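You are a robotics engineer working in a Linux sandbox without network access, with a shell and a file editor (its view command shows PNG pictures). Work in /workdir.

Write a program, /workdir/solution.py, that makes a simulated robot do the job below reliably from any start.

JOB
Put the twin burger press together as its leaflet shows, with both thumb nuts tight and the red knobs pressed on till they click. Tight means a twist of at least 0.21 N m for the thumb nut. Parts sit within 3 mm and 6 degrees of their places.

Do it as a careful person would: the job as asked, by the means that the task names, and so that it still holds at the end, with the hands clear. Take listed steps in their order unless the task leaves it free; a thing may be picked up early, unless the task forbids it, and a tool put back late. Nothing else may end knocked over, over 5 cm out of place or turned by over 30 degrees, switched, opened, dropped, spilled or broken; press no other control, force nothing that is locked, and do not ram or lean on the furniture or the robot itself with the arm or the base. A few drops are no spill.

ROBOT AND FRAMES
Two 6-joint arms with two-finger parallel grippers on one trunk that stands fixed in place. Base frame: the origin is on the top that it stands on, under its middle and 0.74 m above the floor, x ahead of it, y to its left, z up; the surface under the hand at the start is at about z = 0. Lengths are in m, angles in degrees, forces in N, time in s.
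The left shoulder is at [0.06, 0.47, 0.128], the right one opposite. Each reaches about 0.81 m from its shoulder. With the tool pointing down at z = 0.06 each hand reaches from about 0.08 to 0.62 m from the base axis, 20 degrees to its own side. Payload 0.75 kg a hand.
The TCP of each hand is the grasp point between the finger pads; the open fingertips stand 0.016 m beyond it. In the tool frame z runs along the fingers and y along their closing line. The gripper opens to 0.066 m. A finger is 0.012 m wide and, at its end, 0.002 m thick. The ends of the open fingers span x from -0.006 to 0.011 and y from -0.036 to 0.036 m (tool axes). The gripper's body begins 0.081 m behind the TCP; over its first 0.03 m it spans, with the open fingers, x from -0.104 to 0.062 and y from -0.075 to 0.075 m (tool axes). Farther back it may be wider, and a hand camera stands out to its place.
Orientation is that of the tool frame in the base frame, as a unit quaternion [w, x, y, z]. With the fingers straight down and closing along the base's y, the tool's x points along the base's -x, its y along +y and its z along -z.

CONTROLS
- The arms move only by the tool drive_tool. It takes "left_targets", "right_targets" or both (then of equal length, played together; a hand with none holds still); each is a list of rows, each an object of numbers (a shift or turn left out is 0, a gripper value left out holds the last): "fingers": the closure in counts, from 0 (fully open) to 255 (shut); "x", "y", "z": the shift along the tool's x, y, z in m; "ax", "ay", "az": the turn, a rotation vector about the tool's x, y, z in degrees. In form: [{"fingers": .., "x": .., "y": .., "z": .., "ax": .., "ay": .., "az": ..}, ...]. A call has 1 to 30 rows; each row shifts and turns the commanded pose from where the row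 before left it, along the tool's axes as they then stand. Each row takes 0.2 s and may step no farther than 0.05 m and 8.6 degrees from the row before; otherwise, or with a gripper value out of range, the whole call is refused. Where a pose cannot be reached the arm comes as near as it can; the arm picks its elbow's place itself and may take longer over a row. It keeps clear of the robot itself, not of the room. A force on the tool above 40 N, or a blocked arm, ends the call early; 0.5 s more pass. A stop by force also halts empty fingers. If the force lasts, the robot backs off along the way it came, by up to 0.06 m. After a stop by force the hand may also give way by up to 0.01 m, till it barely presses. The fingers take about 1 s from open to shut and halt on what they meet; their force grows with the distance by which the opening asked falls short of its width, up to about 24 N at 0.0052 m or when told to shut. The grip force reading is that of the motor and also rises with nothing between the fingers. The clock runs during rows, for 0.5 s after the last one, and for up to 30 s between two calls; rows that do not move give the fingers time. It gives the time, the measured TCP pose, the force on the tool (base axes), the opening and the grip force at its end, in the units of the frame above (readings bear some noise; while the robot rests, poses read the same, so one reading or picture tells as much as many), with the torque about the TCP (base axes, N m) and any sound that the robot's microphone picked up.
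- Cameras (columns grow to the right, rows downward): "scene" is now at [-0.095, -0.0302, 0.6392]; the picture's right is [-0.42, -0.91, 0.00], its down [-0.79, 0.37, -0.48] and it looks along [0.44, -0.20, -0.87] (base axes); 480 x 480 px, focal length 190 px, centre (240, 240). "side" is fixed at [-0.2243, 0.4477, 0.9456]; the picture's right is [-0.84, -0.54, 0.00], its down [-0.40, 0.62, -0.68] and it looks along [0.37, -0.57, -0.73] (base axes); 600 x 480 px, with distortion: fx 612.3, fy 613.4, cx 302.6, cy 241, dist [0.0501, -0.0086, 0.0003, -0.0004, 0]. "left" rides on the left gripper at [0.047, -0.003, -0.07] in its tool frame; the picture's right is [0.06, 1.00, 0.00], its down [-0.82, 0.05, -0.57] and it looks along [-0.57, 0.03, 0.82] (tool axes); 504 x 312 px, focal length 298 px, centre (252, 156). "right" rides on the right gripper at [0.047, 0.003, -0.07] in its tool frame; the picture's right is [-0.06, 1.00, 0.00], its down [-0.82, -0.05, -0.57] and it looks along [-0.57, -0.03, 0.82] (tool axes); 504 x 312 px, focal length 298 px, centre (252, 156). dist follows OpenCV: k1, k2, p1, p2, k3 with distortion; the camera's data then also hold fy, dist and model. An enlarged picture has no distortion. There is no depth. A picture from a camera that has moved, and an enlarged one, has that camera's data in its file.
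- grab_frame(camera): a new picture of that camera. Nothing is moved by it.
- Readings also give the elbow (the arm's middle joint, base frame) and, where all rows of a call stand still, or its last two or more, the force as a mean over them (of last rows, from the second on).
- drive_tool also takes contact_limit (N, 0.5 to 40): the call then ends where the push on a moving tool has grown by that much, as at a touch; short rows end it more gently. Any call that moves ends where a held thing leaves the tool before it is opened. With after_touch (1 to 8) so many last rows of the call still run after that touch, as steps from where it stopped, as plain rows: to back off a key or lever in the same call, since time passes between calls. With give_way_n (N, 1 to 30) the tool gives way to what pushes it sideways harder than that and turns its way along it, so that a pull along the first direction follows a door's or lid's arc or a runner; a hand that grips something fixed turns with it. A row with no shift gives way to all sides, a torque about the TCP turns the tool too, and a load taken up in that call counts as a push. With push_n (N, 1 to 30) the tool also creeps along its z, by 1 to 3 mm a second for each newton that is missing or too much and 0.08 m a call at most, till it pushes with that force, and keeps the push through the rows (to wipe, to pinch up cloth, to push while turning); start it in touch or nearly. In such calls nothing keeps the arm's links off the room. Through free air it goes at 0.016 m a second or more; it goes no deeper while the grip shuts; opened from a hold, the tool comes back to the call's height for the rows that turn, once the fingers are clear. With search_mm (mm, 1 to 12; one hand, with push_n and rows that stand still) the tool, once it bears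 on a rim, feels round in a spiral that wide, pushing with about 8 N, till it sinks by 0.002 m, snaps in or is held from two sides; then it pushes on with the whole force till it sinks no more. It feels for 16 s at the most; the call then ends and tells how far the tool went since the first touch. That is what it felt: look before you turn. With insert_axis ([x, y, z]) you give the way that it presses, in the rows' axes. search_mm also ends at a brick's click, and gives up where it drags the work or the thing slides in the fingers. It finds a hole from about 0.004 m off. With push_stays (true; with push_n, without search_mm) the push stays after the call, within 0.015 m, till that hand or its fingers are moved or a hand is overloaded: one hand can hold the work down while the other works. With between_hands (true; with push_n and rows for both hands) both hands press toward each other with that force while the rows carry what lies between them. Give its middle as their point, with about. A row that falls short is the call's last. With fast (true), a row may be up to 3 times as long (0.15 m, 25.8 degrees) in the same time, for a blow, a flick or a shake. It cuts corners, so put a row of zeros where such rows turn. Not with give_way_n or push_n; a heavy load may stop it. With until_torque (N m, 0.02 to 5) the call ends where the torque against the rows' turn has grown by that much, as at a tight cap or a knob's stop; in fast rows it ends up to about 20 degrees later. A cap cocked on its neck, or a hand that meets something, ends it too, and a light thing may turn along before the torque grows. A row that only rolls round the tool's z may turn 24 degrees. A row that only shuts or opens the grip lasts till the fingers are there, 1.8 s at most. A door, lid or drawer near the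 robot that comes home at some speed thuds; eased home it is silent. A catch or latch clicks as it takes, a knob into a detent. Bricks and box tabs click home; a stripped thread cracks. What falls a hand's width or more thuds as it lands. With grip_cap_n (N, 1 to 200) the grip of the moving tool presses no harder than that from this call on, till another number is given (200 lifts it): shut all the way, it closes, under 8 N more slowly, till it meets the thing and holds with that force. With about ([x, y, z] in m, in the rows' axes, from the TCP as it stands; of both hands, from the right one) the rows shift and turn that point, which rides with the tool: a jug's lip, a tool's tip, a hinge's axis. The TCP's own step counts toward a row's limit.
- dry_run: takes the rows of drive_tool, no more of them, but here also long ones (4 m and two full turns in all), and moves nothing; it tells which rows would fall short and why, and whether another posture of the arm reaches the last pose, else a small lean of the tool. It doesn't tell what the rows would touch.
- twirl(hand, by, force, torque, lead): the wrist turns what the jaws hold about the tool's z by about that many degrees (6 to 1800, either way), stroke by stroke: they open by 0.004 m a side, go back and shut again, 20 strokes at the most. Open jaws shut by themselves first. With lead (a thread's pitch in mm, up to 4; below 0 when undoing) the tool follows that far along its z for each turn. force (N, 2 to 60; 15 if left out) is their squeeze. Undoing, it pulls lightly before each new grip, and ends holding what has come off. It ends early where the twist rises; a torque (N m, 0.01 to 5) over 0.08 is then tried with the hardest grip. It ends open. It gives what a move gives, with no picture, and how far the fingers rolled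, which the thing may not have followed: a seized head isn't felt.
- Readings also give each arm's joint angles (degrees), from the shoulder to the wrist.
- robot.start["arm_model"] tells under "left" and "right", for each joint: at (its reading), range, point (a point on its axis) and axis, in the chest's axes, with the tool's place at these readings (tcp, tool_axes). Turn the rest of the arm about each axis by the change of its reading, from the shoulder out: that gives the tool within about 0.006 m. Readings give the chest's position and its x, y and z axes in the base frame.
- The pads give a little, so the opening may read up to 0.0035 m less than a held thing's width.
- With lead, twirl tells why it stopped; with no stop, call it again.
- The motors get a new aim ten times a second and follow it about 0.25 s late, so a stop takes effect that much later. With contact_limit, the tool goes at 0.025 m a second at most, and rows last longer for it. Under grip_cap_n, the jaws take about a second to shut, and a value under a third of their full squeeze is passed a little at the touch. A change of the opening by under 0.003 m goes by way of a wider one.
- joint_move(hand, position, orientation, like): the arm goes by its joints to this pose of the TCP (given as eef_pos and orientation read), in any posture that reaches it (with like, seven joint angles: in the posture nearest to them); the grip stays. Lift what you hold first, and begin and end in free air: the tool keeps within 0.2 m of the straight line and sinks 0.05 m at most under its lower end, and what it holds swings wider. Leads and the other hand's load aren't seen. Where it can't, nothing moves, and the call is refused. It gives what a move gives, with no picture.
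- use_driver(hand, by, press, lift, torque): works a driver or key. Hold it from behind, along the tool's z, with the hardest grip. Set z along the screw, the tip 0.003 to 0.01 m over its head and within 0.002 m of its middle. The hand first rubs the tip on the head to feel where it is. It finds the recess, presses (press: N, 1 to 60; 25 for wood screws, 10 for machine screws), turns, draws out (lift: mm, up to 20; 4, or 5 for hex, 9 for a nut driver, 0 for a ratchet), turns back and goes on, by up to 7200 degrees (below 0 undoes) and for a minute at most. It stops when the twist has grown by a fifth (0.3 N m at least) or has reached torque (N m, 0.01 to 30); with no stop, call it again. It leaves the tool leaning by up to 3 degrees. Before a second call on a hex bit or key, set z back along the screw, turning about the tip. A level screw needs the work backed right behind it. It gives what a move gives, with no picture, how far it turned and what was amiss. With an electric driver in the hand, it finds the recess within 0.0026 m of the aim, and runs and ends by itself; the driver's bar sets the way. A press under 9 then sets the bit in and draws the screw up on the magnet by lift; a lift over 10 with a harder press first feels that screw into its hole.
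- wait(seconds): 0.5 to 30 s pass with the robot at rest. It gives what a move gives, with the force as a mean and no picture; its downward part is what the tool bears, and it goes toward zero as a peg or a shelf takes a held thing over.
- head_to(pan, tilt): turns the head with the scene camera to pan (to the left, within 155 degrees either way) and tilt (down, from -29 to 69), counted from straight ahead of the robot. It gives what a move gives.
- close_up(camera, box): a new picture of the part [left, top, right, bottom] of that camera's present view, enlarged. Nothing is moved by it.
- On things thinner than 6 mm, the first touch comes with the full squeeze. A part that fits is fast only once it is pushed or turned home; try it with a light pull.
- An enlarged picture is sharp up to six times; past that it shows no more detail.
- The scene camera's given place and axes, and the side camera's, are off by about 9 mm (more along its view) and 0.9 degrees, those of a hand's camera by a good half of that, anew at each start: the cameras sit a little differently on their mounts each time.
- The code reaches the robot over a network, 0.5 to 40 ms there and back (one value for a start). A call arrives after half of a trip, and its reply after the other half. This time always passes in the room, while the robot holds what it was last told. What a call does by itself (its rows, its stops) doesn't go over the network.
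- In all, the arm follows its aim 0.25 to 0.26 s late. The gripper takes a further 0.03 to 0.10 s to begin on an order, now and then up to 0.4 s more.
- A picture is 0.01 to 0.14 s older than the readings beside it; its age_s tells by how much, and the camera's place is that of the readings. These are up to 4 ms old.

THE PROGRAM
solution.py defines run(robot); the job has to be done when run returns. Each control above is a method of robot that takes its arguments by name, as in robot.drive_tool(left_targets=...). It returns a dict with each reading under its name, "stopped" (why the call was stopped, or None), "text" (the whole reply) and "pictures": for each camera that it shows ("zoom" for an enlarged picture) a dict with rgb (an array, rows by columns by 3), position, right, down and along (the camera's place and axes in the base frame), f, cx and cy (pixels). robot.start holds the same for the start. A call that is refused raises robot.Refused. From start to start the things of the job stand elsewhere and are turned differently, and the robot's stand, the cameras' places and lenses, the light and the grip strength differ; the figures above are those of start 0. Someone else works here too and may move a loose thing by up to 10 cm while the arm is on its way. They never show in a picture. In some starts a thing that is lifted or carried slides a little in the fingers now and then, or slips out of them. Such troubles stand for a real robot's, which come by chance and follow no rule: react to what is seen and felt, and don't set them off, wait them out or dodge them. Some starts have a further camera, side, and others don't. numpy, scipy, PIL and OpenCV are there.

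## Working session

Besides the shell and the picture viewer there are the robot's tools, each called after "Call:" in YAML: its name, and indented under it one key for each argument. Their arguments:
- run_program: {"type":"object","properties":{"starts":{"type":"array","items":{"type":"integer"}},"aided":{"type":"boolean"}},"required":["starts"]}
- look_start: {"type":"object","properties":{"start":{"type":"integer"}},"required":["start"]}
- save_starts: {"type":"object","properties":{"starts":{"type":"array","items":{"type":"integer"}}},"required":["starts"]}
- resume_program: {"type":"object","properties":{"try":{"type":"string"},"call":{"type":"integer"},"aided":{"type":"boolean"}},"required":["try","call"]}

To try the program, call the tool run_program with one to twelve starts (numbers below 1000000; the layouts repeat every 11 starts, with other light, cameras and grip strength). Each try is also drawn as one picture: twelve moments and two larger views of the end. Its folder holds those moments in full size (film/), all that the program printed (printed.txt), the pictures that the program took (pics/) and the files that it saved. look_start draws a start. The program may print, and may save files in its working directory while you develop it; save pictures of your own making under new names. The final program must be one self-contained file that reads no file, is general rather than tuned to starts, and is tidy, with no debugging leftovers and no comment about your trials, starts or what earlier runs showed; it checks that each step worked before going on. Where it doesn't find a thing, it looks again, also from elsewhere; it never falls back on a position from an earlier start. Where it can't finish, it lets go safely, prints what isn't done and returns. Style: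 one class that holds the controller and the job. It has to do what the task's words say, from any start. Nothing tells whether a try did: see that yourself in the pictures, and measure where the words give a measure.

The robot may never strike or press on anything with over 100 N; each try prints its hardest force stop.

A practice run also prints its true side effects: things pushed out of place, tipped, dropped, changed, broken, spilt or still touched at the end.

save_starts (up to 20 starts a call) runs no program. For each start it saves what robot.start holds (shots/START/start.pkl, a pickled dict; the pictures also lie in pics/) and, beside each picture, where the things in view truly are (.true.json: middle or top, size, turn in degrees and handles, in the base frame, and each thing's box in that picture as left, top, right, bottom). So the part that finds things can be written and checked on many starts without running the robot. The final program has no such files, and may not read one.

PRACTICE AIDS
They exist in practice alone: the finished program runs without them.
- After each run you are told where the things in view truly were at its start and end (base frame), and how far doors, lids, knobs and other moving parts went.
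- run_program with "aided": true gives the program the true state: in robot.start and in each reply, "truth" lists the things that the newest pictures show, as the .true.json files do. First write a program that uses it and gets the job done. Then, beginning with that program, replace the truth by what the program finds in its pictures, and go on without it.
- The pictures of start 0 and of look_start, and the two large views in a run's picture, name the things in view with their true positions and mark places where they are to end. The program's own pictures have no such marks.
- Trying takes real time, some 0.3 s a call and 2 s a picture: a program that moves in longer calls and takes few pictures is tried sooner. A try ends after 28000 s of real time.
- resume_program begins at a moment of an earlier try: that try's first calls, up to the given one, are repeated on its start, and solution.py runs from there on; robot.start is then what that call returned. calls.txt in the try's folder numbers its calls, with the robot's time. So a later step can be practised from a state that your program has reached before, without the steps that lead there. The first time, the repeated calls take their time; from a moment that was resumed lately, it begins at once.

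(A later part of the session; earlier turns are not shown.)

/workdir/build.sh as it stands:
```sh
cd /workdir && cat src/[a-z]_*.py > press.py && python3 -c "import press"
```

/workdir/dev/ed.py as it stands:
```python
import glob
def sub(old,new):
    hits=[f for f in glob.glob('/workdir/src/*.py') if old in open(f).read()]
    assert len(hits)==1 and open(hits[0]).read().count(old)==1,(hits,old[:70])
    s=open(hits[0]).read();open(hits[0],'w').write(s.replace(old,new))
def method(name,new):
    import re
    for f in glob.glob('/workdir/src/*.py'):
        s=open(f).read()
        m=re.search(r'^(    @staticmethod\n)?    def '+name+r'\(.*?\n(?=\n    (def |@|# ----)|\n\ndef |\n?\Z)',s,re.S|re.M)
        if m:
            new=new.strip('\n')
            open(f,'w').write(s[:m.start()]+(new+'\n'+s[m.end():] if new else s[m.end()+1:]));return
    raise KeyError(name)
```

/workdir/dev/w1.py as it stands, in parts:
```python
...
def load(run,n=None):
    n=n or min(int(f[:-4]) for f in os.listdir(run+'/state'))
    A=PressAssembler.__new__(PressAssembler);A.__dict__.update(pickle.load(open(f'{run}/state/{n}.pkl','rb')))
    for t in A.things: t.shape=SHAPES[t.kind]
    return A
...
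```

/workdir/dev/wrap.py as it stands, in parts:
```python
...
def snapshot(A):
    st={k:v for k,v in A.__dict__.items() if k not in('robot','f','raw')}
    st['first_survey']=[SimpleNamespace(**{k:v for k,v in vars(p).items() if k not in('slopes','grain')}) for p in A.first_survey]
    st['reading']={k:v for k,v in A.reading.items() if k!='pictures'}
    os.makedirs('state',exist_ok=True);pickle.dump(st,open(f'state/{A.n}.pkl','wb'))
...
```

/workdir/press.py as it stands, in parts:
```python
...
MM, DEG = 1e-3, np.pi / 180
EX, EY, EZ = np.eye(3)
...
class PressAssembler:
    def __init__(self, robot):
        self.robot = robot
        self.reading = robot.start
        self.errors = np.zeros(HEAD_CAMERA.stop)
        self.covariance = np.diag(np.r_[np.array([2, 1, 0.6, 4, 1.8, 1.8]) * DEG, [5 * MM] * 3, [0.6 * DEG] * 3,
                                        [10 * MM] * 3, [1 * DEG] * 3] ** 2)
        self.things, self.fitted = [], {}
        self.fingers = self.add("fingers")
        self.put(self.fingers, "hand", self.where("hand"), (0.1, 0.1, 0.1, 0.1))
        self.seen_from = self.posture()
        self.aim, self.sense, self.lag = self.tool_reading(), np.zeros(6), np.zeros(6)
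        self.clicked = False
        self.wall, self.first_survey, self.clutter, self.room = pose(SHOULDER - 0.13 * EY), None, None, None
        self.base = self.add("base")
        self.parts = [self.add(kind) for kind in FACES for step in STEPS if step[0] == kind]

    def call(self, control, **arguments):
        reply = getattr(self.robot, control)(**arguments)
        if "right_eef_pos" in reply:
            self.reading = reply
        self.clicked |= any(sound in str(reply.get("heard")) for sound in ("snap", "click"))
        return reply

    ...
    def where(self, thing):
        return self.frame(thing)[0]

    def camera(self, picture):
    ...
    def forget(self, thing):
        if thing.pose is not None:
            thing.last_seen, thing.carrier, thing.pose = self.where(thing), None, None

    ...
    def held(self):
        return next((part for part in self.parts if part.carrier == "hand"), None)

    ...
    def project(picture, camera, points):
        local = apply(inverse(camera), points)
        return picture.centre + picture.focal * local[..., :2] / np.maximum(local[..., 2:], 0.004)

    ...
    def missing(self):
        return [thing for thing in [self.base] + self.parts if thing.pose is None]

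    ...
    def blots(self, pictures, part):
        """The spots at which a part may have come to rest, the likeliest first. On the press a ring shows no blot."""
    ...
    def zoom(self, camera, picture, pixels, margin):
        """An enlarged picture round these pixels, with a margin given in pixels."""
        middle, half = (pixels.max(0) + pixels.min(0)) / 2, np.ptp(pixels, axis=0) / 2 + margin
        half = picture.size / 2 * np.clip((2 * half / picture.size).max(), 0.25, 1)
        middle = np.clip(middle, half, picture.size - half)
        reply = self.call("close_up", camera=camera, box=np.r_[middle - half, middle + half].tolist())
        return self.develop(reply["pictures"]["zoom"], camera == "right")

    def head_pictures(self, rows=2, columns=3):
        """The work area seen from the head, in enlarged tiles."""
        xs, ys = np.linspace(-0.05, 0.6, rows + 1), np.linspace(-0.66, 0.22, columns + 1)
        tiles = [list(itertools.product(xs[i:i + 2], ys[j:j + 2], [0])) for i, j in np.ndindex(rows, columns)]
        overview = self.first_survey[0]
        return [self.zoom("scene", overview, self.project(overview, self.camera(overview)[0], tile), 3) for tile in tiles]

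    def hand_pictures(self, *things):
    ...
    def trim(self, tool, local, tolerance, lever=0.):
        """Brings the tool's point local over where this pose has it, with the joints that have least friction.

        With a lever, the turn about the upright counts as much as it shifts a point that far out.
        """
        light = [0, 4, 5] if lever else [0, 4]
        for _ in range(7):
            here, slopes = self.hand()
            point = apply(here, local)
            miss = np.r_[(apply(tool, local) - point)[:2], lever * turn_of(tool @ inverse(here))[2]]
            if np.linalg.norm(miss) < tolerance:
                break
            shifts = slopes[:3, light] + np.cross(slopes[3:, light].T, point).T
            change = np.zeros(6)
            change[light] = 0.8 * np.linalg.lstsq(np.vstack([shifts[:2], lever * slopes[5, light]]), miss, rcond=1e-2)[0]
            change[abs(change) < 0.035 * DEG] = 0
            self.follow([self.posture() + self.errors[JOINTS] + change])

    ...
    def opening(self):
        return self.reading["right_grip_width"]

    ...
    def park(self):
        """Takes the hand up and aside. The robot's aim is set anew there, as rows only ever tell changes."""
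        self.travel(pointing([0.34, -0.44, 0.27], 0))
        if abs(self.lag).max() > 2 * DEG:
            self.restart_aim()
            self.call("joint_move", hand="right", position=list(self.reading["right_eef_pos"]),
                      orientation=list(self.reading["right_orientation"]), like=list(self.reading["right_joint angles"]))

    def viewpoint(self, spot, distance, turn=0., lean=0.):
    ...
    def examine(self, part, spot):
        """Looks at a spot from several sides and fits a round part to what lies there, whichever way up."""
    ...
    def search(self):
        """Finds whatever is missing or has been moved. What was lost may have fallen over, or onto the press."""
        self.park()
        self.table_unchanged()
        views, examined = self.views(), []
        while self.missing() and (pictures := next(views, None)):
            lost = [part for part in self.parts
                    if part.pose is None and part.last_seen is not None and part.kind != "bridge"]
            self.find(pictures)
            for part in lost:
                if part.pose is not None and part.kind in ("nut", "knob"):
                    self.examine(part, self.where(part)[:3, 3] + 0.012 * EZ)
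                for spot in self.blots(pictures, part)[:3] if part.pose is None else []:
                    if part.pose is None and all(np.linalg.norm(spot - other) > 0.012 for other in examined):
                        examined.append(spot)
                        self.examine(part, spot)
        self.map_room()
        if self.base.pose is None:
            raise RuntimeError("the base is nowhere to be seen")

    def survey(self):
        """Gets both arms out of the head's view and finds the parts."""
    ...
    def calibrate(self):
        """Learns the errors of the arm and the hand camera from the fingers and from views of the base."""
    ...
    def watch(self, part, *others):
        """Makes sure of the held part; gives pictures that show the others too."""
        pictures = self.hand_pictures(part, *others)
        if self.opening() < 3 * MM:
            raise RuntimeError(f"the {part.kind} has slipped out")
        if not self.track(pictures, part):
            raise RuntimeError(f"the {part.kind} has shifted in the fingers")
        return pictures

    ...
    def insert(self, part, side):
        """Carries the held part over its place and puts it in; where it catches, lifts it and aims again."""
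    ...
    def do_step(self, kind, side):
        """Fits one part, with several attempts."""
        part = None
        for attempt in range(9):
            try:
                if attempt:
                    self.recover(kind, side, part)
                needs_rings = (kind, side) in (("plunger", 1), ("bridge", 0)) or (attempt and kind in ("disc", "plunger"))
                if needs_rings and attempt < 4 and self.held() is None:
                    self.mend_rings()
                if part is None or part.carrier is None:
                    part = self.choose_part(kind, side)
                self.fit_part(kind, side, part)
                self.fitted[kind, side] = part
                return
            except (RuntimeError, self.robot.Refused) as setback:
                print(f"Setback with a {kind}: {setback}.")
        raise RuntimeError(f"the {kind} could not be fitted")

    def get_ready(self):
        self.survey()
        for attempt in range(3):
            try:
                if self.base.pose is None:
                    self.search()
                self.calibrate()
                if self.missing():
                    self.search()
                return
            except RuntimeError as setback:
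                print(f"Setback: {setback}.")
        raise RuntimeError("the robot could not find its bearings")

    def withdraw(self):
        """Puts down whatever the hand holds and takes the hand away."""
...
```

```bash
cd /workdir && grep -B2 -A2 "TIGHT way -" runs/048_*/log.txt | cut -c1-200 | head -8; grep -v "DRY\|grip \|choose" runs/048_start17/log.txt | cut -c1-170 | grep -B14 "fingers met" | head -30; grep -h GREEN runs/048_*/log.txt | awk '{print $4"/"$6}' | tr '\n' ' '
```

```text
runs/048_start18/log.txt- 509  454.0     DRY row 1, 2 (row 1: the arm would meet the robot's body; short by 0.293 m and 17.0 degrees; an
runs/048_start18/log.txt- 510  454.0     choose q [-136.9  -57.2  136.3   14.9  115.1 -132.6] lean 20 room 2.31
runs/048_start18/log.txt: 510  454.0     TIGHT way -0.29 to [  73.8 -520.8  209.5]
runs/048_start18/log.txt- 511  454.0     DRY row 1, 2, 3 (row 1: the arm would meet the robot's body; short by 0.229 m and 17.0 degrees;
runs/048_start18/log.txt- 512  454.0     DRY row 1, 2, 3 (row 1: the arm would meet the robot's body; short by 0.231 m and 18.0 degrees;
--
runs/048_start18/log.txt- 887  633.1     DRY row 1, 2 (row 1: the arm would meet the robot's body; short by 0.294 m and 17.0 degrees; an
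runs/048_start18/log.txt- 888  633.1     choose q [-136.9  -57.2  136.3   14.9  115.1 -132.6] lean 20 room 2.31
 429  583.4    move 4 to [ 171.7 -555.6  113.5] err [0.2 0.3 1.4] lag 0.6 F [-0.1  0.2  1.7]
 430  584.7    move 2 to [ 171.7 -555.6  113.5] err [ 0.9 -0.  -0.8] lag 0.6 F [-0.7 -0.5  1.8]
 431  586.8    move 6 to [ 170.8 -555.   102.9] err [-0.3  0.9  0.1] lag 0.4 F [-0.1  0.5  2. ]
 432  588.9    move 6 to [ 169.8 -554.6   93. ] err [-0.4 -0.2  0.1] lag 0.5 F [0.1 0.4 1.9]
 433  591.1    move 6 to [ 168.9 -554.1   83.1] err [-1.  -1.  -1.1] lag 0.5 F [-0.7 -0.1  1.8]
 434  593.2    move 6 to [ 167.9 -553.6   72.1] err [-0.1  0.8  1.3] lag 0.5 F [0.2 0.5 1.8]
 435  595.1    move 5 to [ 167.1 -553.2   63.9] err [0.3 0.6 9. ] lag 3.0 F [-0.   0.5  1.5]
 436  597.0    move 5 to [ 167.1 -553.2   63.9] err [ 1.  -0.   7.8] lag 3.0 F [0.1 0.5 1.8]
 437  597.8    CALL drive_tool {} right hand out of reach, approached as far as the arm can: row 1 (row 1: the arm would meet the robot's body; short by 0.008 m and 2.0 d
 437  597.8    move 5 to [ 167.1 -553.2   63.9] err [0.9 0.1 7.7] lag 0.0 F [-0.2  0.3  1.6]
 438  598.5    CALL drive_tool {} right hand out of reach, approached as far as the arm can: row 1 (row 1: the arm would meet the robot's body; short by 0.005 m and 1.0 d
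 438  598.5    move 5 to [ 167.1 -553.2   63.9] err [0.8 0.1 7.5] lag 0.0 F [0.2 1.5 1.9]
 439  599.2    CALL drive_tool {} right hand out of reach, approached as far as the arm can: row 1 (row 1: the arm would meet the robot's body; short by 0.004 m and 1.0 d
 439  599.2    move 5 to [ 167.1 -553.2   63.9] err [0.7 0.2 7.3] lag 0.0 F [0.2 0.7 1.3]
 439  599.2    !! take the fingers met something at the plunger
0.00/1.00 0.00/1.00 0.00/1.00 0.00/1.00 0.00/1.00 0.00/1.00 0.00/1.00 0.00/1.00 0.00/1.00 0.00/1.00 0.00/1.00 0.00/1.00 0.00/1.00 0.00/1.00 0.00/1.00 
```

```bash
cd /workdir && grep -h -A4 ">> examine \(nut\|knob\)" runs/03[78]_*/log.txt runs/048_*/log.txt runs/031_*/log.txt | grep -c examine; for f in runs/03[178]_*/log.txt runs/048_*/log.txt; do grep -v "DRY\|move \|grip \|choose" $f | grep -A1 ">> examine \(nut\|knob\)" | grep -v "examine\|^--" | cut -c12-100; done | awk '{print $2,$5,$6,$7}' | tr '\n' ';'
```

```text
38
knob 0.91 tilt 16;knob 0.81 tilt 19;nut 0.96 tilt 1;nut 0.97 tilt 1;knob 0.90 tilt 16;knob 0.88 tilt 18;knob 0.69 tilt 65;knob 0.86 tilt 62;nut 0.91 tilt 2;nut 0.86 tilt 178;nut 0.78 tilt 90;nut 0.96 tilt 1;nut 0.88 tilt 2;nut 0.94 tilt 2;knob 0.75 tilt 88;knob 0.83 tilt 17;knob 0.84 tilt 90;knob 0.88 tilt 17;take   ;take   ;knob 0.89 tilt 16;nut 0.96 tilt 0;nut 0.95 tilt 1;nut 0.86 tilt 178;nut 0.87 tilt 179;nut 0.73 tilt 90;nut 0.97 tilt 1;knob 0.92 tilt 61;knob 0.97 tilt 2;take   ;take   ;take   ;take   ;take   ;take   ;take   ;knob 0.93 tilt 179;knob 0.86 tilt 90;
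```

```bash
cd /workdir && cat > tmp/e1.py <<'EOF'
import sys; sys.path.insert(0,'dev')
from ed import *
sub('''            for part in lost:
                if part.pose is not None and part.kind in ("nut", "knob"):
                    self.examine(part, self.where(part)[:3, 3] + 0.012 * EZ)
                for spot in self.blots(pictures, part)[:3] if part.pose is None else []:
''','''            for part in lost:
                spots = []
                if part.pose is not None and part.kind in ("nut", "knob"):
                    spots, part.pose = [self.where(part)[:3, 3] + 0.012 * EZ], None
                for spot in spots + self.blots(pictures, part)[:3] if part.pose is None else []:
''')
sub('''        """Finds whatever is missing or has been moved. What was lost may have fallen over, or onto the press."""
''','''        """Finds whatever is missing or has been moved.

        What was lost may have fallen over, or onto the press; with a nut or a knob only a close look tells.
        """
''')
sub('''            if self.opening() < 3 * MM:
                self.forget(part)
            elif not self.track''','''            if self.opening() < 3 * MM or (part.kind == "knob" and self.clicked):
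                self.forget(part)
            elif not self.track''')
sub('''        return [self.zoom("scene", overview, self.project(overview, self.camera(overview)[0], tile), 3) for tile in tiles]
''','''        camera = self.camera(overview)[0]
        return [self.zoom("scene", overview, self.project(overview, camera, tile), 3) for tile in tiles]
''')
sub('''            change = np.zeros(6)
            change[light] = 0.8 * np.linalg.lstsq(np.vstack([shifts[:2], lever * slopes[5, light]]), miss, rcond=1e-2)[0]
''','''            effects, change = np.vstack([shifts[:2], lever * slopes[5, light]]), np.zeros(6)
            change[light] = 0.8 * np.linalg.lstsq(effects, miss, rcond=1e-2)[0]
''')
sub('''                needs_rings = (kind, side) in (("plunger", 1), ("bridge", 0)) or (attempt and kind in ("disc", "plunger"))
                if needs_rings and attempt < 4 and self.held() is None:
''','''                shaken = attempt > 0 and kind in ("disc", "plunger")
                if (shaken or (kind, side) in (("plunger", 1), ("bridge", 0))) and attempt < 4 and self.held() is None:
''')
sub('''            self.call("joint_move", hand="right", position=list(self.reading["right_eef_pos"]),
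                      orientation=list(self.reading["right_orientation"]), like=list(self.reading["right_joint angles"]))
''','''            place, turn, joints = (list(self.reading["right_" + name])
                                   for name in ("eef_pos", "orientation", "joint angles"))
            self.call("joint_move", hand="right", position=place, orientation=turn, like=joints)
''')
EOF
python3 tmp/e1.py && sh build.sh && awk 'length>120{print FILENAME": "FNR": "length}' src/*.py; python3 -m pyflakes press.py 2>&1 | head; grep -v "DRY\|grip \|choose" runs/048_start16/log.txt | cut -c1-170 | grep -B3 -A4 "DROP knob" | tail -8; python3 - <<'EOF'
import pickle
for n,c,k,r in pickle.load(open('/workdir/runs/048_start16/raw.pkl','rb')):
    if 813<=n<=817: print(n,c,{a:b for a,b in k.items() if a!='right_targets'},r.get('right_eef_pos'),r.get('right_orientation'),r.get('right_joint angles'),r.get('clock'))
EOF
```

```text
python3.13: No module named pyflakes
 811  996.7     move 3 to [ 252.3 -216.6  148.3] err [ 0.8 -0.2 -0.1] lag 1.8 F [-0.   0.9  1.6]
 812  997.8     move 1 to [ 252.4 -216.6  148.2] err [-0.1 -1.6 -0.4] lag 1.8 F [0.2 0.2 0.7]
 813  998.9     move 1 to [ 252.2 -216.9  147.8] err [-0.1 -0.1 -0.4] lag 1.8 F [-0.1 -0.3  0.7]
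 816 1003.5     DROP knob from [ 257.3 -218.   120.2] open 0.0308 truth [ 187 -215  125] t0 [ 259 -223  126] t2
 816 1003.5     move 3 to [ 252.3 -216.6  144.4] err [-0.4  1.4  0.5] lag 0.0 F [ 0.6 -1.1  2.8]
 816 1003.5     !! lower_in the arm stopped: INJECTED drop
 816 1003.5   >> recover knob -1 knob
 817 1004.8    CALL drive_tool {} heard: snap tool [ 251.8 -215.3  144.7] open 0.0308
813 drive_tool {} [0.2583, -0.2179, 0.1476] [0.022, 0.973, -0.204, 0.1] [59.1, -6.1, 0.0, 113.5, -12.4, 71.6, -93.4] 998.9
814 drive_tool {} [0.258, -0.2159, 0.1456] [0.018, 0.974, -0.205, 0.098] [59.0, -6.0, 0.0, 113.7, -12.0, 70.9, -93.5] 1001.2
815 drive_tool {} [0.258, -0.2161, 0.1451] [0.019, 0.974, -0.204, 0.098] [59.0, -5.9, 0.0, 113.7, -12.0, 70.9, -93.5] 1002.7
816 joint_move {'hand': 'right', 'position': [0.258, -0.2161, 0.1451], 'orientation': [0.019, 0.974, -0.204, 0.098], 'like': [59.0, -5.9, 0.0, 113.7, -12.0, 70.9, -93.5]} [0.258, -0.2161, 0.145] [0.019, 0.974, -0.204, 0.098] [59.0, -5.9, 0.0, 113.7, -12.0, 70.9, -93.5] 1003.5
817 drive_tool {} [0.2579, -0.2162, 0.1448] [0.019, 0.974, -0.204, 0.098] [59.0, -5.9, 0.0, 113.8, -12.0, 70.9, -93.5] 1004.8
```

```bash
cd /workdir && python3 - <<'EOF'
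import ast,re,collections
s=open('press.py').read();t=ast.parse(s)
names=collections.Counter(re.findall(r'[A-Za-z_]\w*',re.sub(r'#.*','',s)))
defs=[n.name for n in ast.walk(t) if isinstance(n,ast.FunctionDef)]+[x.id for n in t.body if isinstance(n,ast.Assign) for y in n.targets for x in ast.walk(y) if isinstance(x,ast.Name)]
print('unused:',[d for d in defs if names[d]<2])
for f in ast.walk(t):
    if isinstance(f,ast.FunctionDef):
        st={x.id for x in ast.walk(f) if isinstance(x,ast.Name) and isinstance(x.ctx,ast.Store)}|{a.arg for a in f.args.args}
        ld={x.id for x in ast.walk(f) if isinstance(x,ast.Name) and isinstance(x.ctx,ast.Load)}
        u=st-ld-{'_'}
        if u: print(f.name,u)
print([n.name for n in t.body if isinstance(n,ast.ClassDef)], len(s.splitlines()))
EOF
grep -n -i "trial\|start [0-9]\|seed\|debug\|earlier\|open(" press.py | cut -c1-140; grep -n "print" press.py | cut -c1-130
```

```text
unused: ['__init__']
get_ready {'attempt'}
['PressAssembler'] 1675
580:        """Fits a thing on trial from each of these world poses. Of the one that explains most edges, gives
1637:                print(f"Setback with a {kind}: {setback}.")
1651:                print(f"Setback: {setback}.")
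1660:            print(f"The hand could not withdraw: {setback}.")
1668:            print(f"Giving up: {setback}.")
1671:        print(f"Not fitted: {', '.join(left)}." if left else "The press is put together.")
```

```bash
cd /workdir && cat > tmp/e1.py <<'EOF'
import sys; sys.path.insert(0,'dev')
from ed import *
sub('''        """Fits a thing on trial from each of these world poses. Of the one that explains most edges, gives
        the share that shows and the pose that it took."""''','''        """Matches a thing from each of these world poses, without believing any. Of the one that explains
        most edges, gives the share that shows and the pose that it took."""''')
sub('''        self.robot = robot
''','''        self.robot, self.setbacks = robot, (RuntimeError, ValueError, robot.Refused)
''')
method('get_ready','''    def get_ready(self):
        for _ in range(3):
            try:
                if self.room is None:
                    self.survey()
                if self.base.pose is None:
                    self.search()
                self.calibrate()
                if self.missing():
                    self.search()
                return
            except self.setbacks as setback:
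                print(f"Setback: {setback}.")
        raise RuntimeError("the robot could not find its bearings")
''')
EOF
python3 tmp/e1.py && sed -i 's/except (RuntimeError, self.robot.Refused) as/except self.setbacks as/' src/e_job.py && sh build.sh && grep -n "except" press.py && sed -i "s/if k not in('robot','f','raw')/if k not in('robot','f','raw','setbacks')/" dev/wrap.py && cp press.py solution.py && cp press.py keep_v4.py && python3 -c "import solution"
```

```text
1636:            except self.setbacks as setback:
1651:            except self.setbacks as setback:
1660:        except self.setbacks as setback:
1668:        except self.setbacks as setback:
```

Call:
run_program:
  starts: [67,68,69,70,71,72,73,74,75,76,77]

```text
start 67: the program ran to its end; ended at 1295 s after 1019 calls; force stops 0; side effects: none; picture: runs/049_start67/film.png
truly, at the start (base frame, m): press base middle [0.26, -0.176, 0.051], turned -92.0 degrees; press bridge middle [0.058, -0.16, 0.005], turned 148.0 degrees; mould ring middle [0.278, 0.097, 0.016], turned 138.0 degrees; mould disc middle [0.385, 0.095, 0.005], turned -8.0 degrees; press plunger middle [0.173, -0.36, 0.047], turned 40.0 degrees; mould ring middle [0.397, -0.037, 0.016], turned 97.0 degrees; mould disc middle [0.191, 0.076, 0.005], turned -98.0 degrees; press plunger middle [0.231, -0.479, 0.047], turned -174.0 degrees; thumb nut middle [0.047, -0.338, 0.008], turned -101.0 degrees; push knob middle [0.301, -0.332, 0.013], turned -109.0 degrees; thumb nut middle [0.347, -0.194, 0.008], turned 27.0 degrees; push knob middle [0.352, -0.465, 0.013], turned 35.0 degrees; pump spout middle [0.259, 0.178, 0.011], turned -90.0 degrees; pump spout middle [0.369, 0.178, 0.011], turned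 -90.0 degrees; pump barrel middle [0.321, 0.265, 0.067], turned 90.0 degrees; pump plunger middle [0.273, 0.265, 0.061], turned 90.0 degrees
truly, at the end (base frame, m): press base middle [0.254, -0.178, 0.051], turned -94.0 degrees; press bridge middle [0.254, -0.179, 0.085], turned 86.0 degrees; mould ring middle [0.252, -0.214, 0.033], turned 126.0 degrees; mould disc middle [0.252, -0.213, 0.022], turned -11.0 degrees; press plunger middle [0.257, -0.142, 0.074], turned 129.0 degrees; mould ring middle [0.258, -0.143, 0.033], turned -4.0 degrees; mould disc middle [0.258, -0.141, 0.022], turned -26.0 degrees; press plunger middle [0.252, -0.214, 0.074], turned -105.0 degrees; thumb nut middle [0.248, -0.266, 0.097], turned 157.0 degrees; push knob middle [0.257, -0.142, 0.125], turned -172.0 degrees; thumb nut middle [0.261, -0.09, 0.097], turned -117.0 degrees; push knob middle [0.252, -0.214, 0.125], turned 103.0 degrees; mustard jar middle [0.29, 0.565, 0.053], turned -93.0 degrees; pump stand middle [0.283, 0.41, 0.02], turned -90.0 degrees; ketchup jar middle [0.19, 0.565, 0.053], turned -86.0 degrees; pump barrel middle [0.321, 0.265, 0.067], turned 90.0 degrees
Setback with a disc: the disc has shifted in the fingers.
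Setback with a bridge: the bridge does not go in.
The press is put together.

start 68: the program ran to its end; ended at 1049 s after 911 calls; force stops 1, the hardest at 41 N; side effects: none; picture: runs/049_start68/film.png
truly, at the start (base frame, m): press base middle [0.34, -0.202, 0.051], turned 96.0 degrees; press bridge middle [0.037, -0.3, 0.005], turned 86.0 degrees; mould ring middle [0.149, -0.043, 0.016], turned -151.0 degrees; mould disc middle [0.224, -0.186, 0.005], turned -105.0 degrees; press plunger middle [0.16, -0.573, 0.047], turned -58.0 degrees; mould ring middle [0.22, 0.054, 0.016], turned -176.0 degrees; mould disc middle [0.394, 0.007, 0.005], turned -170.0 degrees; press plunger middle [0.165, -0.402, 0.047], turned 108.0 degrees; thumb nut middle [0.486, -0.439, 0.008], turned -6.0 degrees; push knob middle [0.2, -0.334, 0.013], turned -147.0 degrees; thumb nut middle [0.39, -0.478, 0.008], turned -165.0 degrees; push knob middle [0.326, -0.507, 0.013], turned 119.0 degrees; mustard jar middle [0.34, 0.515, 0.053], turned -93.0 degrees; ketchup jar middle [0.24, 0.515, 0.053], turned -86.0 degrees; pump stand middle [0.333, 0.36, 0.02], turned -90.0 degrees; screw collar middle [0.325, 0.603, 0.009], turned 90.0 degrees
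truly, at the end (base frame, m): press base middle [0.341, -0.202, 0.051], turned 96.0 degrees; press bridge middle [0.34, -0.202, 0.085], turned 96.0 degrees; mould ring middle [0.337, -0.166, 0.033], turned 84.0 degrees; mould disc middle [0.337, -0.166, 0.022], turned 157.0 degrees; press plunger middle [0.345, -0.237, 0.074], turned 57.0 degrees; mould ring middle [0.345, -0.238, 0.033], turned 168.0 degrees; mould disc middle [0.345, -0.237, 0.022], turned 175.0 degrees; press plunger middle [0.337, -0.166, 0.074], turned 25.0 degrees; thumb nut middle [0.331, -0.114, 0.097], turned -92.0 degrees; push knob middle [0.337, -0.166, 0.125], turned 109.0 degrees; thumb nut middle [0.35, -0.289, 0.097], turned -111.0 degrees; push knob middle [0.345, -0.237, 0.125], turned -157.0 degrees; mustard jar middle [0.34, 0.515, 0.053], turned -93.0 degrees; ketchup jar middle [0.24, 0.515, 0.053], turned -86.0 degrees; pump stand middle [0.333, 0.36, 0.02], turned -90.0 degrees; screw collar middle [0.325, 0.603, 0.009], turned 90.0 degrees
Setback with a plunger: the arm stopped: stopped in row 5 (right hand): the force on the tool passed its limit at 41 N (the readings are from after the stop); the commanded pose is now the measured one.
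The press is put together.

start 69: the program ran to its end; ended at 1006 s after 812 calls; force stops 0; side effects: none; picture: runs/049_start69/film.png
truly, at the start (base frame, m): press base middle [0.239, -0.25, 0.051], turned -85.0 degrees; press bridge middle [0.316, 0.026, 0.005], turned -33.0 degrees; mould ring middle [0.359, -0.244, 0.016], turned -102.0 degrees; mould disc middle [0.095, 0.016, 0.005], turned 113.0 degrees; press plunger middle [0.268, -0.455, 0.047], turned 170.0 degrees; mould ring middle [0.082, -0.3, 0.016], turned 158.0 degrees; mould disc middle [0.087, -0.132, 0.005], turned 146.0 degrees; press plunger middle [0.375, -0.145, 0.047], turned 161.0 degrees; thumb nut middle [0.184, -0.514, 0.008], turned 81.0 degrees; push knob middle [0.335, -0.368, 0.013], turned -174.0 degrees; thumb nut middle [0.304, -0.531, 0.008], turned 118.0 degrees; push knob middle [0.37, -0.449, 0.013], turned 3.0 degrees; mustard jar middle [0.29, 0.565, 0.053], turned -93.0 degrees; pump stand middle [0.283, 0.41, 0.02], turned -90.0 degrees; sauce pump leaflet middle [0.599, 0.41, 0.133], turned -90.0 degrees; pump barrel middle [0.369, 0.265, 0.067], turned 90.0 degrees
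truly, at the end (base frame, m): press base middle [0.238, -0.251, 0.051], turned -85.0 degrees; press bridge middle [0.238, -0.252, 0.085], turned -85.0 degrees; mould ring middle [0.235, -0.215, 0.033], turned 172.0 degrees; mould disc middle [0.241, -0.286, 0.022], turned 154.0 degrees; press plunger middle [0.242, -0.287, 0.074], turned -148.0 degrees; mould ring middle [0.241, -0.287, 0.033], turned 139.0 degrees; mould disc middle [0.236, -0.215, 0.022], turned 26.0 degrees; press plunger middle [0.236, -0.215, 0.074], turned 53.0 degrees; thumb nut middle [0.231, -0.163, 0.097], turned -11.0 degrees; push knob middle [0.236, -0.215, 0.125], turned 100.0 degrees; thumb nut middle [0.245, -0.338, 0.097], turned 91.0 degrees; push knob middle [0.242, -0.287, 0.125], turned 46.0 degrees; mustard jar middle [0.29, 0.565, 0.053], turned -93.0 degrees; pump stand middle [0.283, 0.41, 0.02], turned -90.0 degrees; sauce pump leaflet middle [0.599, 0.41, 0.133], turned -90.0 degrees; pump barrel middle [0.369, 0.265, 0.067], turned 90.0 degrees
The press is put together.

start 70: the program ran to its end; ended at 1348 s after 1071 calls; force stops 0; side effects: none; picture: runs/049_start70/film.png
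truly, at the start (base frame, m): press base middle [0.192, -0.173, 0.051], turned -17.0 degrees; press bridge middle [0.398, -0.017, 0.005], turned -87.0 degrees; mould ring middle [0.356, -0.303, 0.016], turned 26.0 degrees; mould disc middle [0.32, 0.099, 0.005], turned 172.0 degrees; press plunger middle [0.212, -0.021, 0.047], turned -147.0 degrees; mould ring middle [0.328, 0.001, 0.016], turned -100.0 degrees; mould disc middle [0.22, 0.095, 0.005], turned 48.0 degrees; press plunger middle [0.107, -0.301, 0.047], turned -123.0 degrees; thumb nut middle [0.005, -0.355, 0.008], turned -100.0 degrees; push knob middle [0.495, -0.429, 0.013], turned -101.0 degrees; thumb nut middle [0.323, -0.485, 0.008], turned -39.0 degrees; push knob middle [0.198, -0.426, 0.013], turned -134.0 degrees; mustard jar middle [0.34, 0.565, 0.053], turned -93.0 degrees; pump stand middle [0.333, 0.41, 0.02], turned -90.0 degrees; ketchup jar middle [0.24, 0.565, 0.053], turned -86.0 degrees; pump barrel middle [0.419, 0.265, 0.067], turned 90.0 degrees
truly, at the end (base frame, m): press base middle [0.191, -0.176, 0.051], turned -17.0 degrees; press bridge middle [0.19, -0.176, 0.085], turned 163.0 degrees; mould ring middle [0.226, -0.186, 0.033], turned 118.0 degrees; mould disc middle [0.226, -0.185, 0.022], turned -90.0 degrees; press plunger middle [0.225, -0.186, 0.074], turned -72.0 degrees; mould ring middle [0.157, -0.165, 0.033], turned -137.0 degrees; mould disc middle [0.156, -0.165, 0.022], turned -29.0 degrees; press plunger middle [0.156, -0.165, 0.074], turned -40.0 degrees; thumb nut middle [0.107, -0.151, 0.097], turned 124.0 degrees; push knob middle [0.225, -0.186, 0.125], turned 107.0 degrees; thumb nut middle [0.275, -0.201, 0.097], turned 85.0 degrees; push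 knob middle [0.156, -0.165, 0.125], turned -163.0 degrees; mustard jar middle [0.34, 0.565, 0.053], turned -93.0 degrees; pump stand middle [0.333, 0.41, 0.02], turned -90.0 degrees; ketchup jar middle [0.24, 0.565, 0.053], turned -86.0 degrees; pump barrel middle [0.419, 0.265, 0.067], turned 90.0 degrees
Setback with a bridge: the bridge does not go in.
Setback with a bridge: the bridge does not go in.
The press is put together.

start 71: the program ran to its end; ended at 1006 s after 789 calls; force stops 0; side effects: none; picture: runs/049_start71/film.png
truly, at the start (base frame, m): press base middle [0.223, -0.216, 0.051], turned -5.0 degrees; press bridge middle [0.408, -0.284, 0.005], turned -75.0 degrees; mould ring middle [0.074, -0.094, 0.016], turned 93.0 degrees; mould disc middle [0.195, 0.071, 0.005], turned 80.0 degrees; press plunger middle [0.148, -0.379, 0.047], turned -83.0 degrees; mould ring middle [0.24, -0.064, 0.016], turned -153.0 degrees; mould disc middle [0.396, -0.114, 0.005], turned 85.0 degrees; press plunger middle [0.387, -0.47, 0.047], turned 87.0 degrees; thumb nut middle [0.234, -0.309, 0.008], turned 92.0 degrees; push knob middle [0.195, -0.507, 0.013], turned -141.0 degrees; thumb nut middle [0.255, -0.419, 0.008], turned 137.0 degrees; push knob middle [0.405, -0.585, 0.013], turned -40.0 degrees; pump spout middle [0.309, 0.128, 0.011], turned -90.0 degrees; valve ball middle [0.217, 0.167, 0.019], turned 90.0 degrees; pump plunger middle [0.275, 0.215, 0.061], turned 90.0 degrees; pump plunger middle [0.323, 0.215, 0.061], turned 90.0 degrees
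truly, at the end (base frame, m): press base middle [0.222, -0.223, 0.051], turned -8.0 degrees; press bridge middle [0.221, -0.223, 0.085], turned 172.0 degrees; mould ring middle [0.258, -0.227, 0.033], turned -146.0 degrees; mould disc middle [0.258, -0.226, 0.022], turned 145.0 degrees; press plunger middle [0.186, -0.217, 0.074], turned -121.0 degrees; mould ring middle [0.187, -0.218, 0.033], turned 169.0 degrees; mould disc middle [0.187, -0.218, 0.022], turned 82.0 degrees; press plunger middle [0.258, -0.227, 0.074], turned -122.0 degrees; thumb nut middle [0.135, -0.211, 0.097], turned 132.0 degrees; push knob middle [0.186, -0.217, 0.125], turned -110.0 degrees; thumb nut middle [0.31, -0.235, 0.097], turned -128.0 degrees; push knob middle [0.258, -0.227, 0.125], turned 53.0 degrees; mustard jar middle [0.34, 0.515, 0.053], turned -93.0 degrees; ketchup jar middle [0.24, 0.515, 0.053], turned -86.0 degrees; pump stand middle [0.333, 0.36, 0.02], turned -90.0 degrees; drip pan middle [0.216, 0.36, 0.008], turned -92.0 degrees
The press is put together.

start 72: the program ran to its end; ended at 939 s after 747 calls; force stops 0; side effects: none; picture: runs/049_start72/film.png
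truly, at the start (base frame, m): press base middle [0.303, -0.265, 0.051], turned -93.0 degrees; press bridge middle [0.212, -0.268, 0.005], turned -89.0 degrees; mould ring middle [0.319, -0.104, 0.016], turned 90.0 degrees; mould disc middle [0.289, -0.005, 0.005], turned 26.0 degrees; press plunger middle [0.311, -0.502, 0.047], turned 116.0 degrees; mould ring middle [0.101, -0.288, 0.016], turned 144.0 degrees; mould disc middle [0.15, 0.115, 0.005], turned -43.0 degrees; press plunger middle [0.158, -0.548, 0.047], turned -123.0 degrees; thumb nut middle [0.401, -0.219, 0.008], turned -122.0 degrees; push knob middle [0.399, -0.364, 0.013], turned 172.0 degrees; thumb nut middle [0.361, -0.42, 0.008], turned -23.0 degrees; push knob middle [0.499, -0.457, 0.013], turned 34.0 degrees; mustard jar middle [0.34, 0.515, 0.053], turned -93.0 degrees; pump stand middle [0.333, 0.36, 0.02], turned -90.0 degrees; pump barrel middle [0.419, 0.215, 0.067], turned 90.0 degrees; pump barrel middle [0.371, 0.215, 0.067], turned 90.0 degrees
truly, at the end (base frame, m): press base middle [0.302, -0.265, 0.051], turned -93.0 degrees; press bridge middle [0.303, -0.265, 0.085], turned -93.0 degrees; mould ring middle [0.305, -0.229, 0.033], turned -3.0 degrees; mould disc middle [0.304, -0.228, 0.022], turned -115.0 degrees; press plunger middle [0.306, -0.228, 0.074], turned 53.0 degrees; mould ring middle [0.301, -0.301, 0.033], turned 121.0 degrees; mould disc middle [0.301, -0.3, 0.022], turned -86.0 degrees; press plunger middle [0.302, -0.3, 0.074], turned -16.0 degrees; thumb nut middle [0.307, -0.177, 0.097], turned 49.0 degrees; push knob middle [0.306, -0.228, 0.125], turned 80.0 degrees; thumb nut middle [0.297, -0.353, 0.097], turned -3.0 degrees; push knob middle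 [0.302, -0.3, 0.125], turned 102.0 degrees; mustard jar middle [0.34, 0.515, 0.053], turned -93.0 degrees; pump stand middle [0.333, 0.36, 0.02], turned -90.0 degrees; pump barrel middle [0.419, 0.215, 0.067], turned 90.0 degrees; pump barrel middle [0.371, 0.215, 0.067], turned 90.0 degrees
The press is put together.

start 73: the program ran to its end; ended at 997 s after 800 calls; force stops 0; side effects: none; picture: runs/049_start73/film.png
truly, at the start (base frame, m): press base middle [0.306, -0.248, 0.051], turned -95.0 degrees; press bridge middle [0.203, -0.233, 0.005], turned -88.0 degrees; mould ring middle [0.071, -0.191, 0.016], turned 72.0 degrees; mould disc middle [0.234, -0.063, 0.005], turned 45.0 degrees; press plunger middle [0.517, -0.5, 0.047], turned 49.0 degrees; mould ring middle [0.415, -0.185, 0.016], turned -125.0 degrees; mould disc middle [0.358, 0.071, 0.005], turned 88.0 degrees; press plunger middle [0.421, -0.475, 0.047], turned 48.0 degrees; thumb nut middle [0.219, -0.429, 0.008], turned 157.0 degrees; push knob middle [0.415, -0.279, 0.013], turned 158.0 degrees; thumb nut middle [0.43, -0.342, 0.008], turned -112.0 degrees; push knob middle [0.248, -0.572, 0.013], turned -147.0 degrees; mustard jar middle [0.34, 0.515, 0.053], turned -93.0 degrees; pump stand middle [0.333, 0.36, 0.02], turned -90.0 degrees; ketchup jar middle [0.24, 0.515, 0.053], turned -86.0 degrees; screw collar middle [0.325, 0.603, 0.009], turned 90.0 degrees
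truly, at the end (base frame, m): press base middle [0.304, -0.248, 0.051], turned -94.0 degrees; press bridge middle [0.305, -0.248, 0.085], turned -94.0 degrees; mould ring middle [0.302, -0.284, 0.033], turned 30.0 degrees; mould disc middle [0.307, -0.211, 0.022], turned -109.0 degrees; press plunger middle [0.303, -0.283, 0.074], turned 133.0 degrees; mould ring middle [0.307, -0.212, 0.033], turned 142.0 degrees; mould disc middle [0.301, -0.284, 0.022], turned 94.0 degrees; press plunger middle [0.308, -0.211, 0.074], turned -27.0 degrees; thumb nut middle [0.298, -0.336, 0.097], turned -126.0 degrees; push knob middle [0.308, -0.211, 0.125], turned 52.0 degrees; thumb nut middle [0.31, -0.16, 0.097], turned 112.0 degrees; push knob middle [0.303, -0.283, 0.125], turned -142.0 degrees; mustard jar middle [0.34, 0.515, 0.053], turned -93.0 degrees; pump stand middle [0.333, 0.36, 0.02], turned -90.0 degrees; ketchup jar middle [0.24, 0.515, 0.053], turned -86.0 degrees; screw collar middle [0.325, 0.603, 0.009], turned 90.0 degrees
The press is put together.

start 74: the program ran to its end; ended at 996 s after 804 calls; force stops 0; side effects: none; picture: runs/049_start74/film.png
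truly, at the start (base frame, m): press base middle [0.211, -0.104, 0.051], turned 1.0 degrees; press bridge middle [0.085, -0.288, 0.005], turned 87.0 degrees; mould ring middle [0.39, -0.023, 0.016], turned -26.0 degrees; mould disc middle [0.432, -0.178, 0.005], turned 141.0 degrees; press plunger middle [0.312, -0.355, 0.047], turned 84.0 degrees; mould ring middle [0.437, -0.334, 0.016], turned 105.0 degrees; mould disc middle [0.297, 0.008, 0.005], turned 84.0 degrees; press plunger middle [0.23, -0.541, 0.047], turned -53.0 degrees; thumb nut middle [0.457, -0.443, 0.008], turned -173.0 degrees; push knob middle [0.184, -0.352, 0.013], turned 67.0 degrees; thumb nut middle [0.201, -0.442, 0.008], turned 54.0 degrees; push knob middle [0.3, -0.28, 0.013], turned -126.0 degrees; mustard jar middle [0.34, 0.515, 0.053], turned -93.0 degrees; pump stand middle [0.333, 0.36, 0.02], turned -90.0 degrees; ketchup jar middle [0.24, 0.515, 0.053], turned -86.0 degrees; pump barrel middle [0.419, 0.215, 0.067], turned 90.0 degrees
truly, at the end (base frame, m): press base middle [0.21, -0.11, 0.051], turned 1.0 degrees; press bridge middle [0.209, -0.109, 0.085], turned 1.0 degrees; mould ring middle [0.246, -0.108, 0.033], turned 64.0 degrees; mould disc middle [0.174, -0.109, 0.022], turned 100.0 degrees; press plunger middle [0.246, -0.108, 0.074], turned -135.0 degrees; mould ring middle [0.174, -0.11, 0.033], turned 126.0 degrees; mould disc middle [0.246, -0.109, 0.022], turned -175.0 degrees; press plunger middle [0.173, -0.11, 0.074], turned -11.0 degrees; thumb nut middle [0.122, -0.111, 0.097], turned -159.0 degrees; push knob middle [0.173, -0.109, 0.125], turned 58.0 degrees; thumb nut middle [0.298, -0.109, 0.097], turned 135.0 degrees; push knob middle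 [0.246, -0.108, 0.125], turned -5.0 degrees; mustard jar middle [0.34, 0.515, 0.053], turned -93.0 degrees; pump stand middle [0.333, 0.36, 0.02], turned -90.0 degrees; ketchup jar middle [0.24, 0.515, 0.053], turned -86.0 degrees; pump barrel middle [0.419, 0.215, 0.067], turned 90.0 degrees
The press is put together.

start 75: the program ran to its end; ended at 1049 s after 818 calls; force stops 0; side effects: none; picture: runs/049_start75/film.png
truly, at the start (base frame, m): press base middle [0.333, -0.275, 0.051], turned -86.0 degrees; press bridge middle [0.093, -0.167, 0.005], turned 143.0 degrees; mould ring middle [0.515, 0.013, 0.016], turned 21.0 degrees; mould disc middle [0.311, 0.075, 0.005], turned -96.0 degrees; press plunger middle [0.224, -0.427, 0.047], turned 34.0 degrees; mould ring middle [0.288, -0.062, 0.016], turned 100.0 degrees; mould disc middle [0.125, -0.038, 0.005], turned -168.0 degrees; press plunger middle [0.392, -0.506, 0.047], turned 88.0 degrees; thumb nut middle [0.265, -0.515, 0.008], turned 14.0 degrees; push knob middle [0.157, -0.296, 0.013], turned -99.0 degrees; thumb nut middle [0.244, -0.353, 0.008], turned -115.0 degrees; push knob middle [0.378, -0.429, 0.013], turned -95.0 degrees; mustard jar middle [0.34, 0.565, 0.053], turned -93.0 degrees; pump stand middle [0.333, 0.41, 0.02], turned -90.0 degrees; ketchup jar middle [0.24, 0.565, 0.053], turned -86.0 degrees; pump barrel middle [0.419, 0.265, 0.067], turned 90.0 degrees
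truly, at the end (base frame, m): press base middle [0.329, -0.276, 0.051], turned -85.0 degrees; press bridge middle [0.328, -0.275, 0.085], turned 95.0 degrees; mould ring middle [0.332, -0.31, 0.033], turned 49.0 degrees; mould disc middle [0.333, -0.31, 0.022], turned -72.0 degrees; press plunger middle [0.326, -0.239, 0.074], turned -54.0 degrees; mould ring middle [0.326, -0.239, 0.033], turned -5.0 degrees; mould disc middle [0.327, -0.239, 0.022], turned 62.0 degrees; press plunger middle [0.332, -0.31, 0.074], turned 126.0 degrees; thumb nut middle [0.337, -0.363, 0.097], turned 4.0 degrees; push knob middle [0.326, -0.239, 0.125], turned 137.0 degrees; thumb nut middle [0.321, -0.188, 0.097], turned 13.0 degrees; push knob middle [0.332, -0.31, 0.125], turned 84.0 degrees; mustard jar middle [0.34, 0.565, 0.053], turned -93.0 degrees; pump stand middle [0.333, 0.41, 0.02], turned -90.0 degrees; ketchup jar middle [0.24, 0.565, 0.053], turned -86.0 degrees; pump barrel middle [0.419, 0.265, 0.067], turned 90.0 degrees
The press is put together.

start 76: the program ran to its end; ended at 1125 s after 972 calls; force stops 0; side effects: none; picture: runs/049_start76/film.png
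truly, at the start (base frame, m): press base middle [0.252, -0.171, 0.051], turned -92.0 degrees; press bridge middle [0.147, -0.105, 0.005], turned 84.0 degrees; mould ring middle [0.355, -0.075, 0.016], turned -170.0 degrees; mould disc middle [0.092, 0.12, 0.005], turned 26.0 degrees; press plunger middle [0.195, -0.537, 0.047], turned 153.0 degrees; mould ring middle [0.37, -0.266, 0.016], turned -102.0 degrees; mould disc middle [0.059, -0.254, 0.005], turned 1.0 degrees; press plunger middle [0.379, -0.415, 0.047], turned -69.0 degrees; thumb nut middle [0.207, -0.35, 0.008], turned 175.0 degrees; push knob middle [0.357, -0.524, 0.013], turned -105.0 degrees; thumb nut middle [0.19, -0.454, 0.008], turned -88.0 degrees; push knob middle [0.459, -0.457, 0.013], turned 162.0 degrees; pump spout middle [0.259, 0.178, 0.011], turned -90.0 degrees; pump spout middle [0.369, 0.178, 0.011], turned -90.0 degrees; pump barrel middle [0.321, 0.265, 0.067], turned 90.0 degrees; pump plunger middle [0.273, 0.265, 0.061], turned 90.0 degrees
truly, at the end (base frame, m): press base middle [0.251, -0.172, 0.051], turned -93.0 degrees; press bridge middle [0.251, -0.172, 0.085], turned 87.0 degrees; mould ring middle [0.253, -0.136, 0.033], turned 69.0 degrees; mould disc middle [0.249, -0.208, 0.022], turned 67.0 degrees; press plunger middle [0.25, -0.208, 0.074], turned -118.0 degrees; mould ring middle [0.25, -0.208, 0.033], turned -84.0 degrees; mould disc middle [0.254, -0.135, 0.022], turned -116.0 degrees; press plunger middle [0.253, -0.135, 0.074], turned -147.0 degrees; thumb nut middle [0.255, -0.084, 0.097], turned 47.0 degrees; push knob middle [0.25, -0.208, 0.125], turned -97.0 degrees; thumb nut middle [0.247, -0.26, 0.097], turned -39.0 degrees; push knob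 middle [0.253, -0.135, 0.125], turned 94.0 degrees; pump stand middle [0.283, 0.41, 0.02], turned -90.0 degrees; pump barrel middle [0.321, 0.265, 0.067], turned 90.0 degrees; pump barrel middle [0.369, 0.265, 0.067], turned 90.0 degrees; pump plunger middle [0.273, 0.265, 0.061], turned 90.0 degrees
Setback with a disc: the disc is not where it was.
The press is put together.

start 77: the program ran to its end; ended at 695 s after 585 calls; force stops 0; side effects: none; picture: runs/049_start77/film.png
truly, at the start (base frame, m): press base middle [0.265, -0.21, 0.051], turned -90.0 degrees; press bridge middle [0.089, -0.279, 0.005], turned -180.0 degrees; mould ring middle [0.319, 0.08, 0.016], turned -7.0 degrees; mould disc middle [0.33, -0.006, 0.005], turned 10.0 degrees; press plunger middle [0.136, -0.077, 0.047], turned 132.0 degrees; mould ring middle [0.159, 0.114, 0.016], turned -7.0 degrees; mould disc middle [0.109, -0.2, 0.005], turned -34.0 degrees; press plunger middle [0.235, -0.411, 0.047], turned -27.0 degrees; thumb nut middle [0.318, -0.45, 0.008], turned -168.0 degrees; push knob middle [0.382, -0.3, 0.013], turned -65.0 degrees; thumb nut middle [0.036, -0.345, 0.008], turned -17.0 degrees; push knob middle [0.403, -0.405, 0.013], turned 122.0 degrees; mustard jar middle [0.29, 0.565, 0.053], turned -93.0 degrees; pump stand middle [0.283, 0.41, 0.02], turned -90.0 degrees; sauce pump leaflet middle [0.599, 0.41, 0.133], turned -90.0 degrees; pump barrel middle [0.369, 0.265, 0.067], turned 90.0 degrees
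truly, at the end (base frame, m): press base middle [0.265, -0.21, 0.051], turned -90.0 degrees; press bridge middle [0.136, -0.217, 0.014], turned -138.0 degrees; mould ring middle [0.265, -0.173, 0.033], turned -115.0 degrees; mould disc middle [0.265, -0.246, 0.022], turned -10.0 degrees; press plunger middle [0.264, -0.173, 0.074], turned -19.0 degrees; mould ring middle [0.265, -0.246, 0.033], turned -35.0 degrees; mould disc middle [0.266, -0.174, 0.022], turned 95.0 degrees; press plunger middle [0.265, -0.247, 0.074], turned 23.0 degrees; thumb nut middle [0.318, -0.45, 0.008], turned -168.0 degrees; push knob middle [0.382, -0.3, 0.013], turned -65.0 degrees; thumb nut middle [0.036, -0.345, 0.008], turned -17.0 degrees; push knob middle [0.403, -0.405, 0.013], turned 122.0 degrees; pump stand middle [0.283, 0.41, 0.02], turned -90.0 degrees; sauce pump leaflet middle [0.599, 0.41, 0.133], turned -90.0 degrees; pump barrel middle [0.369, 0.265, 0.067], turned 90.0 degrees; pump barrel middle [0.321, 0.265, 0.067], turned 90.0 degrees
Setback with a ring: the arm stopped: stopped in row 7 (right hand): the held thing left the tool; the commanded pose is now the measured one.
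Setback with a ring: the ring is not where it was.
Setback with a bridge: the arm stopped: stopped in row 18 (right hand): the held thing left the tool; the commanded pose is now the measured one.
Setback with a bridge: the bridge is not where it was.
Setback with a bridge: the bridge is not where it was.
Setback with a bridge: the bridge is not where it was.
Setback with a bridge: the bridge is not where it was.
Setback with a bridge: the bridge is not where it was.
Setback with a bridge: the bridge is not where it was.
Setback with a bridge: the bridge is not where it was.
Setback with a bridge: the bridge is not where it was.
Giving up: the bridge could not be fitted.
Not fitted: bridge, nut, nut, knob, knob.
```

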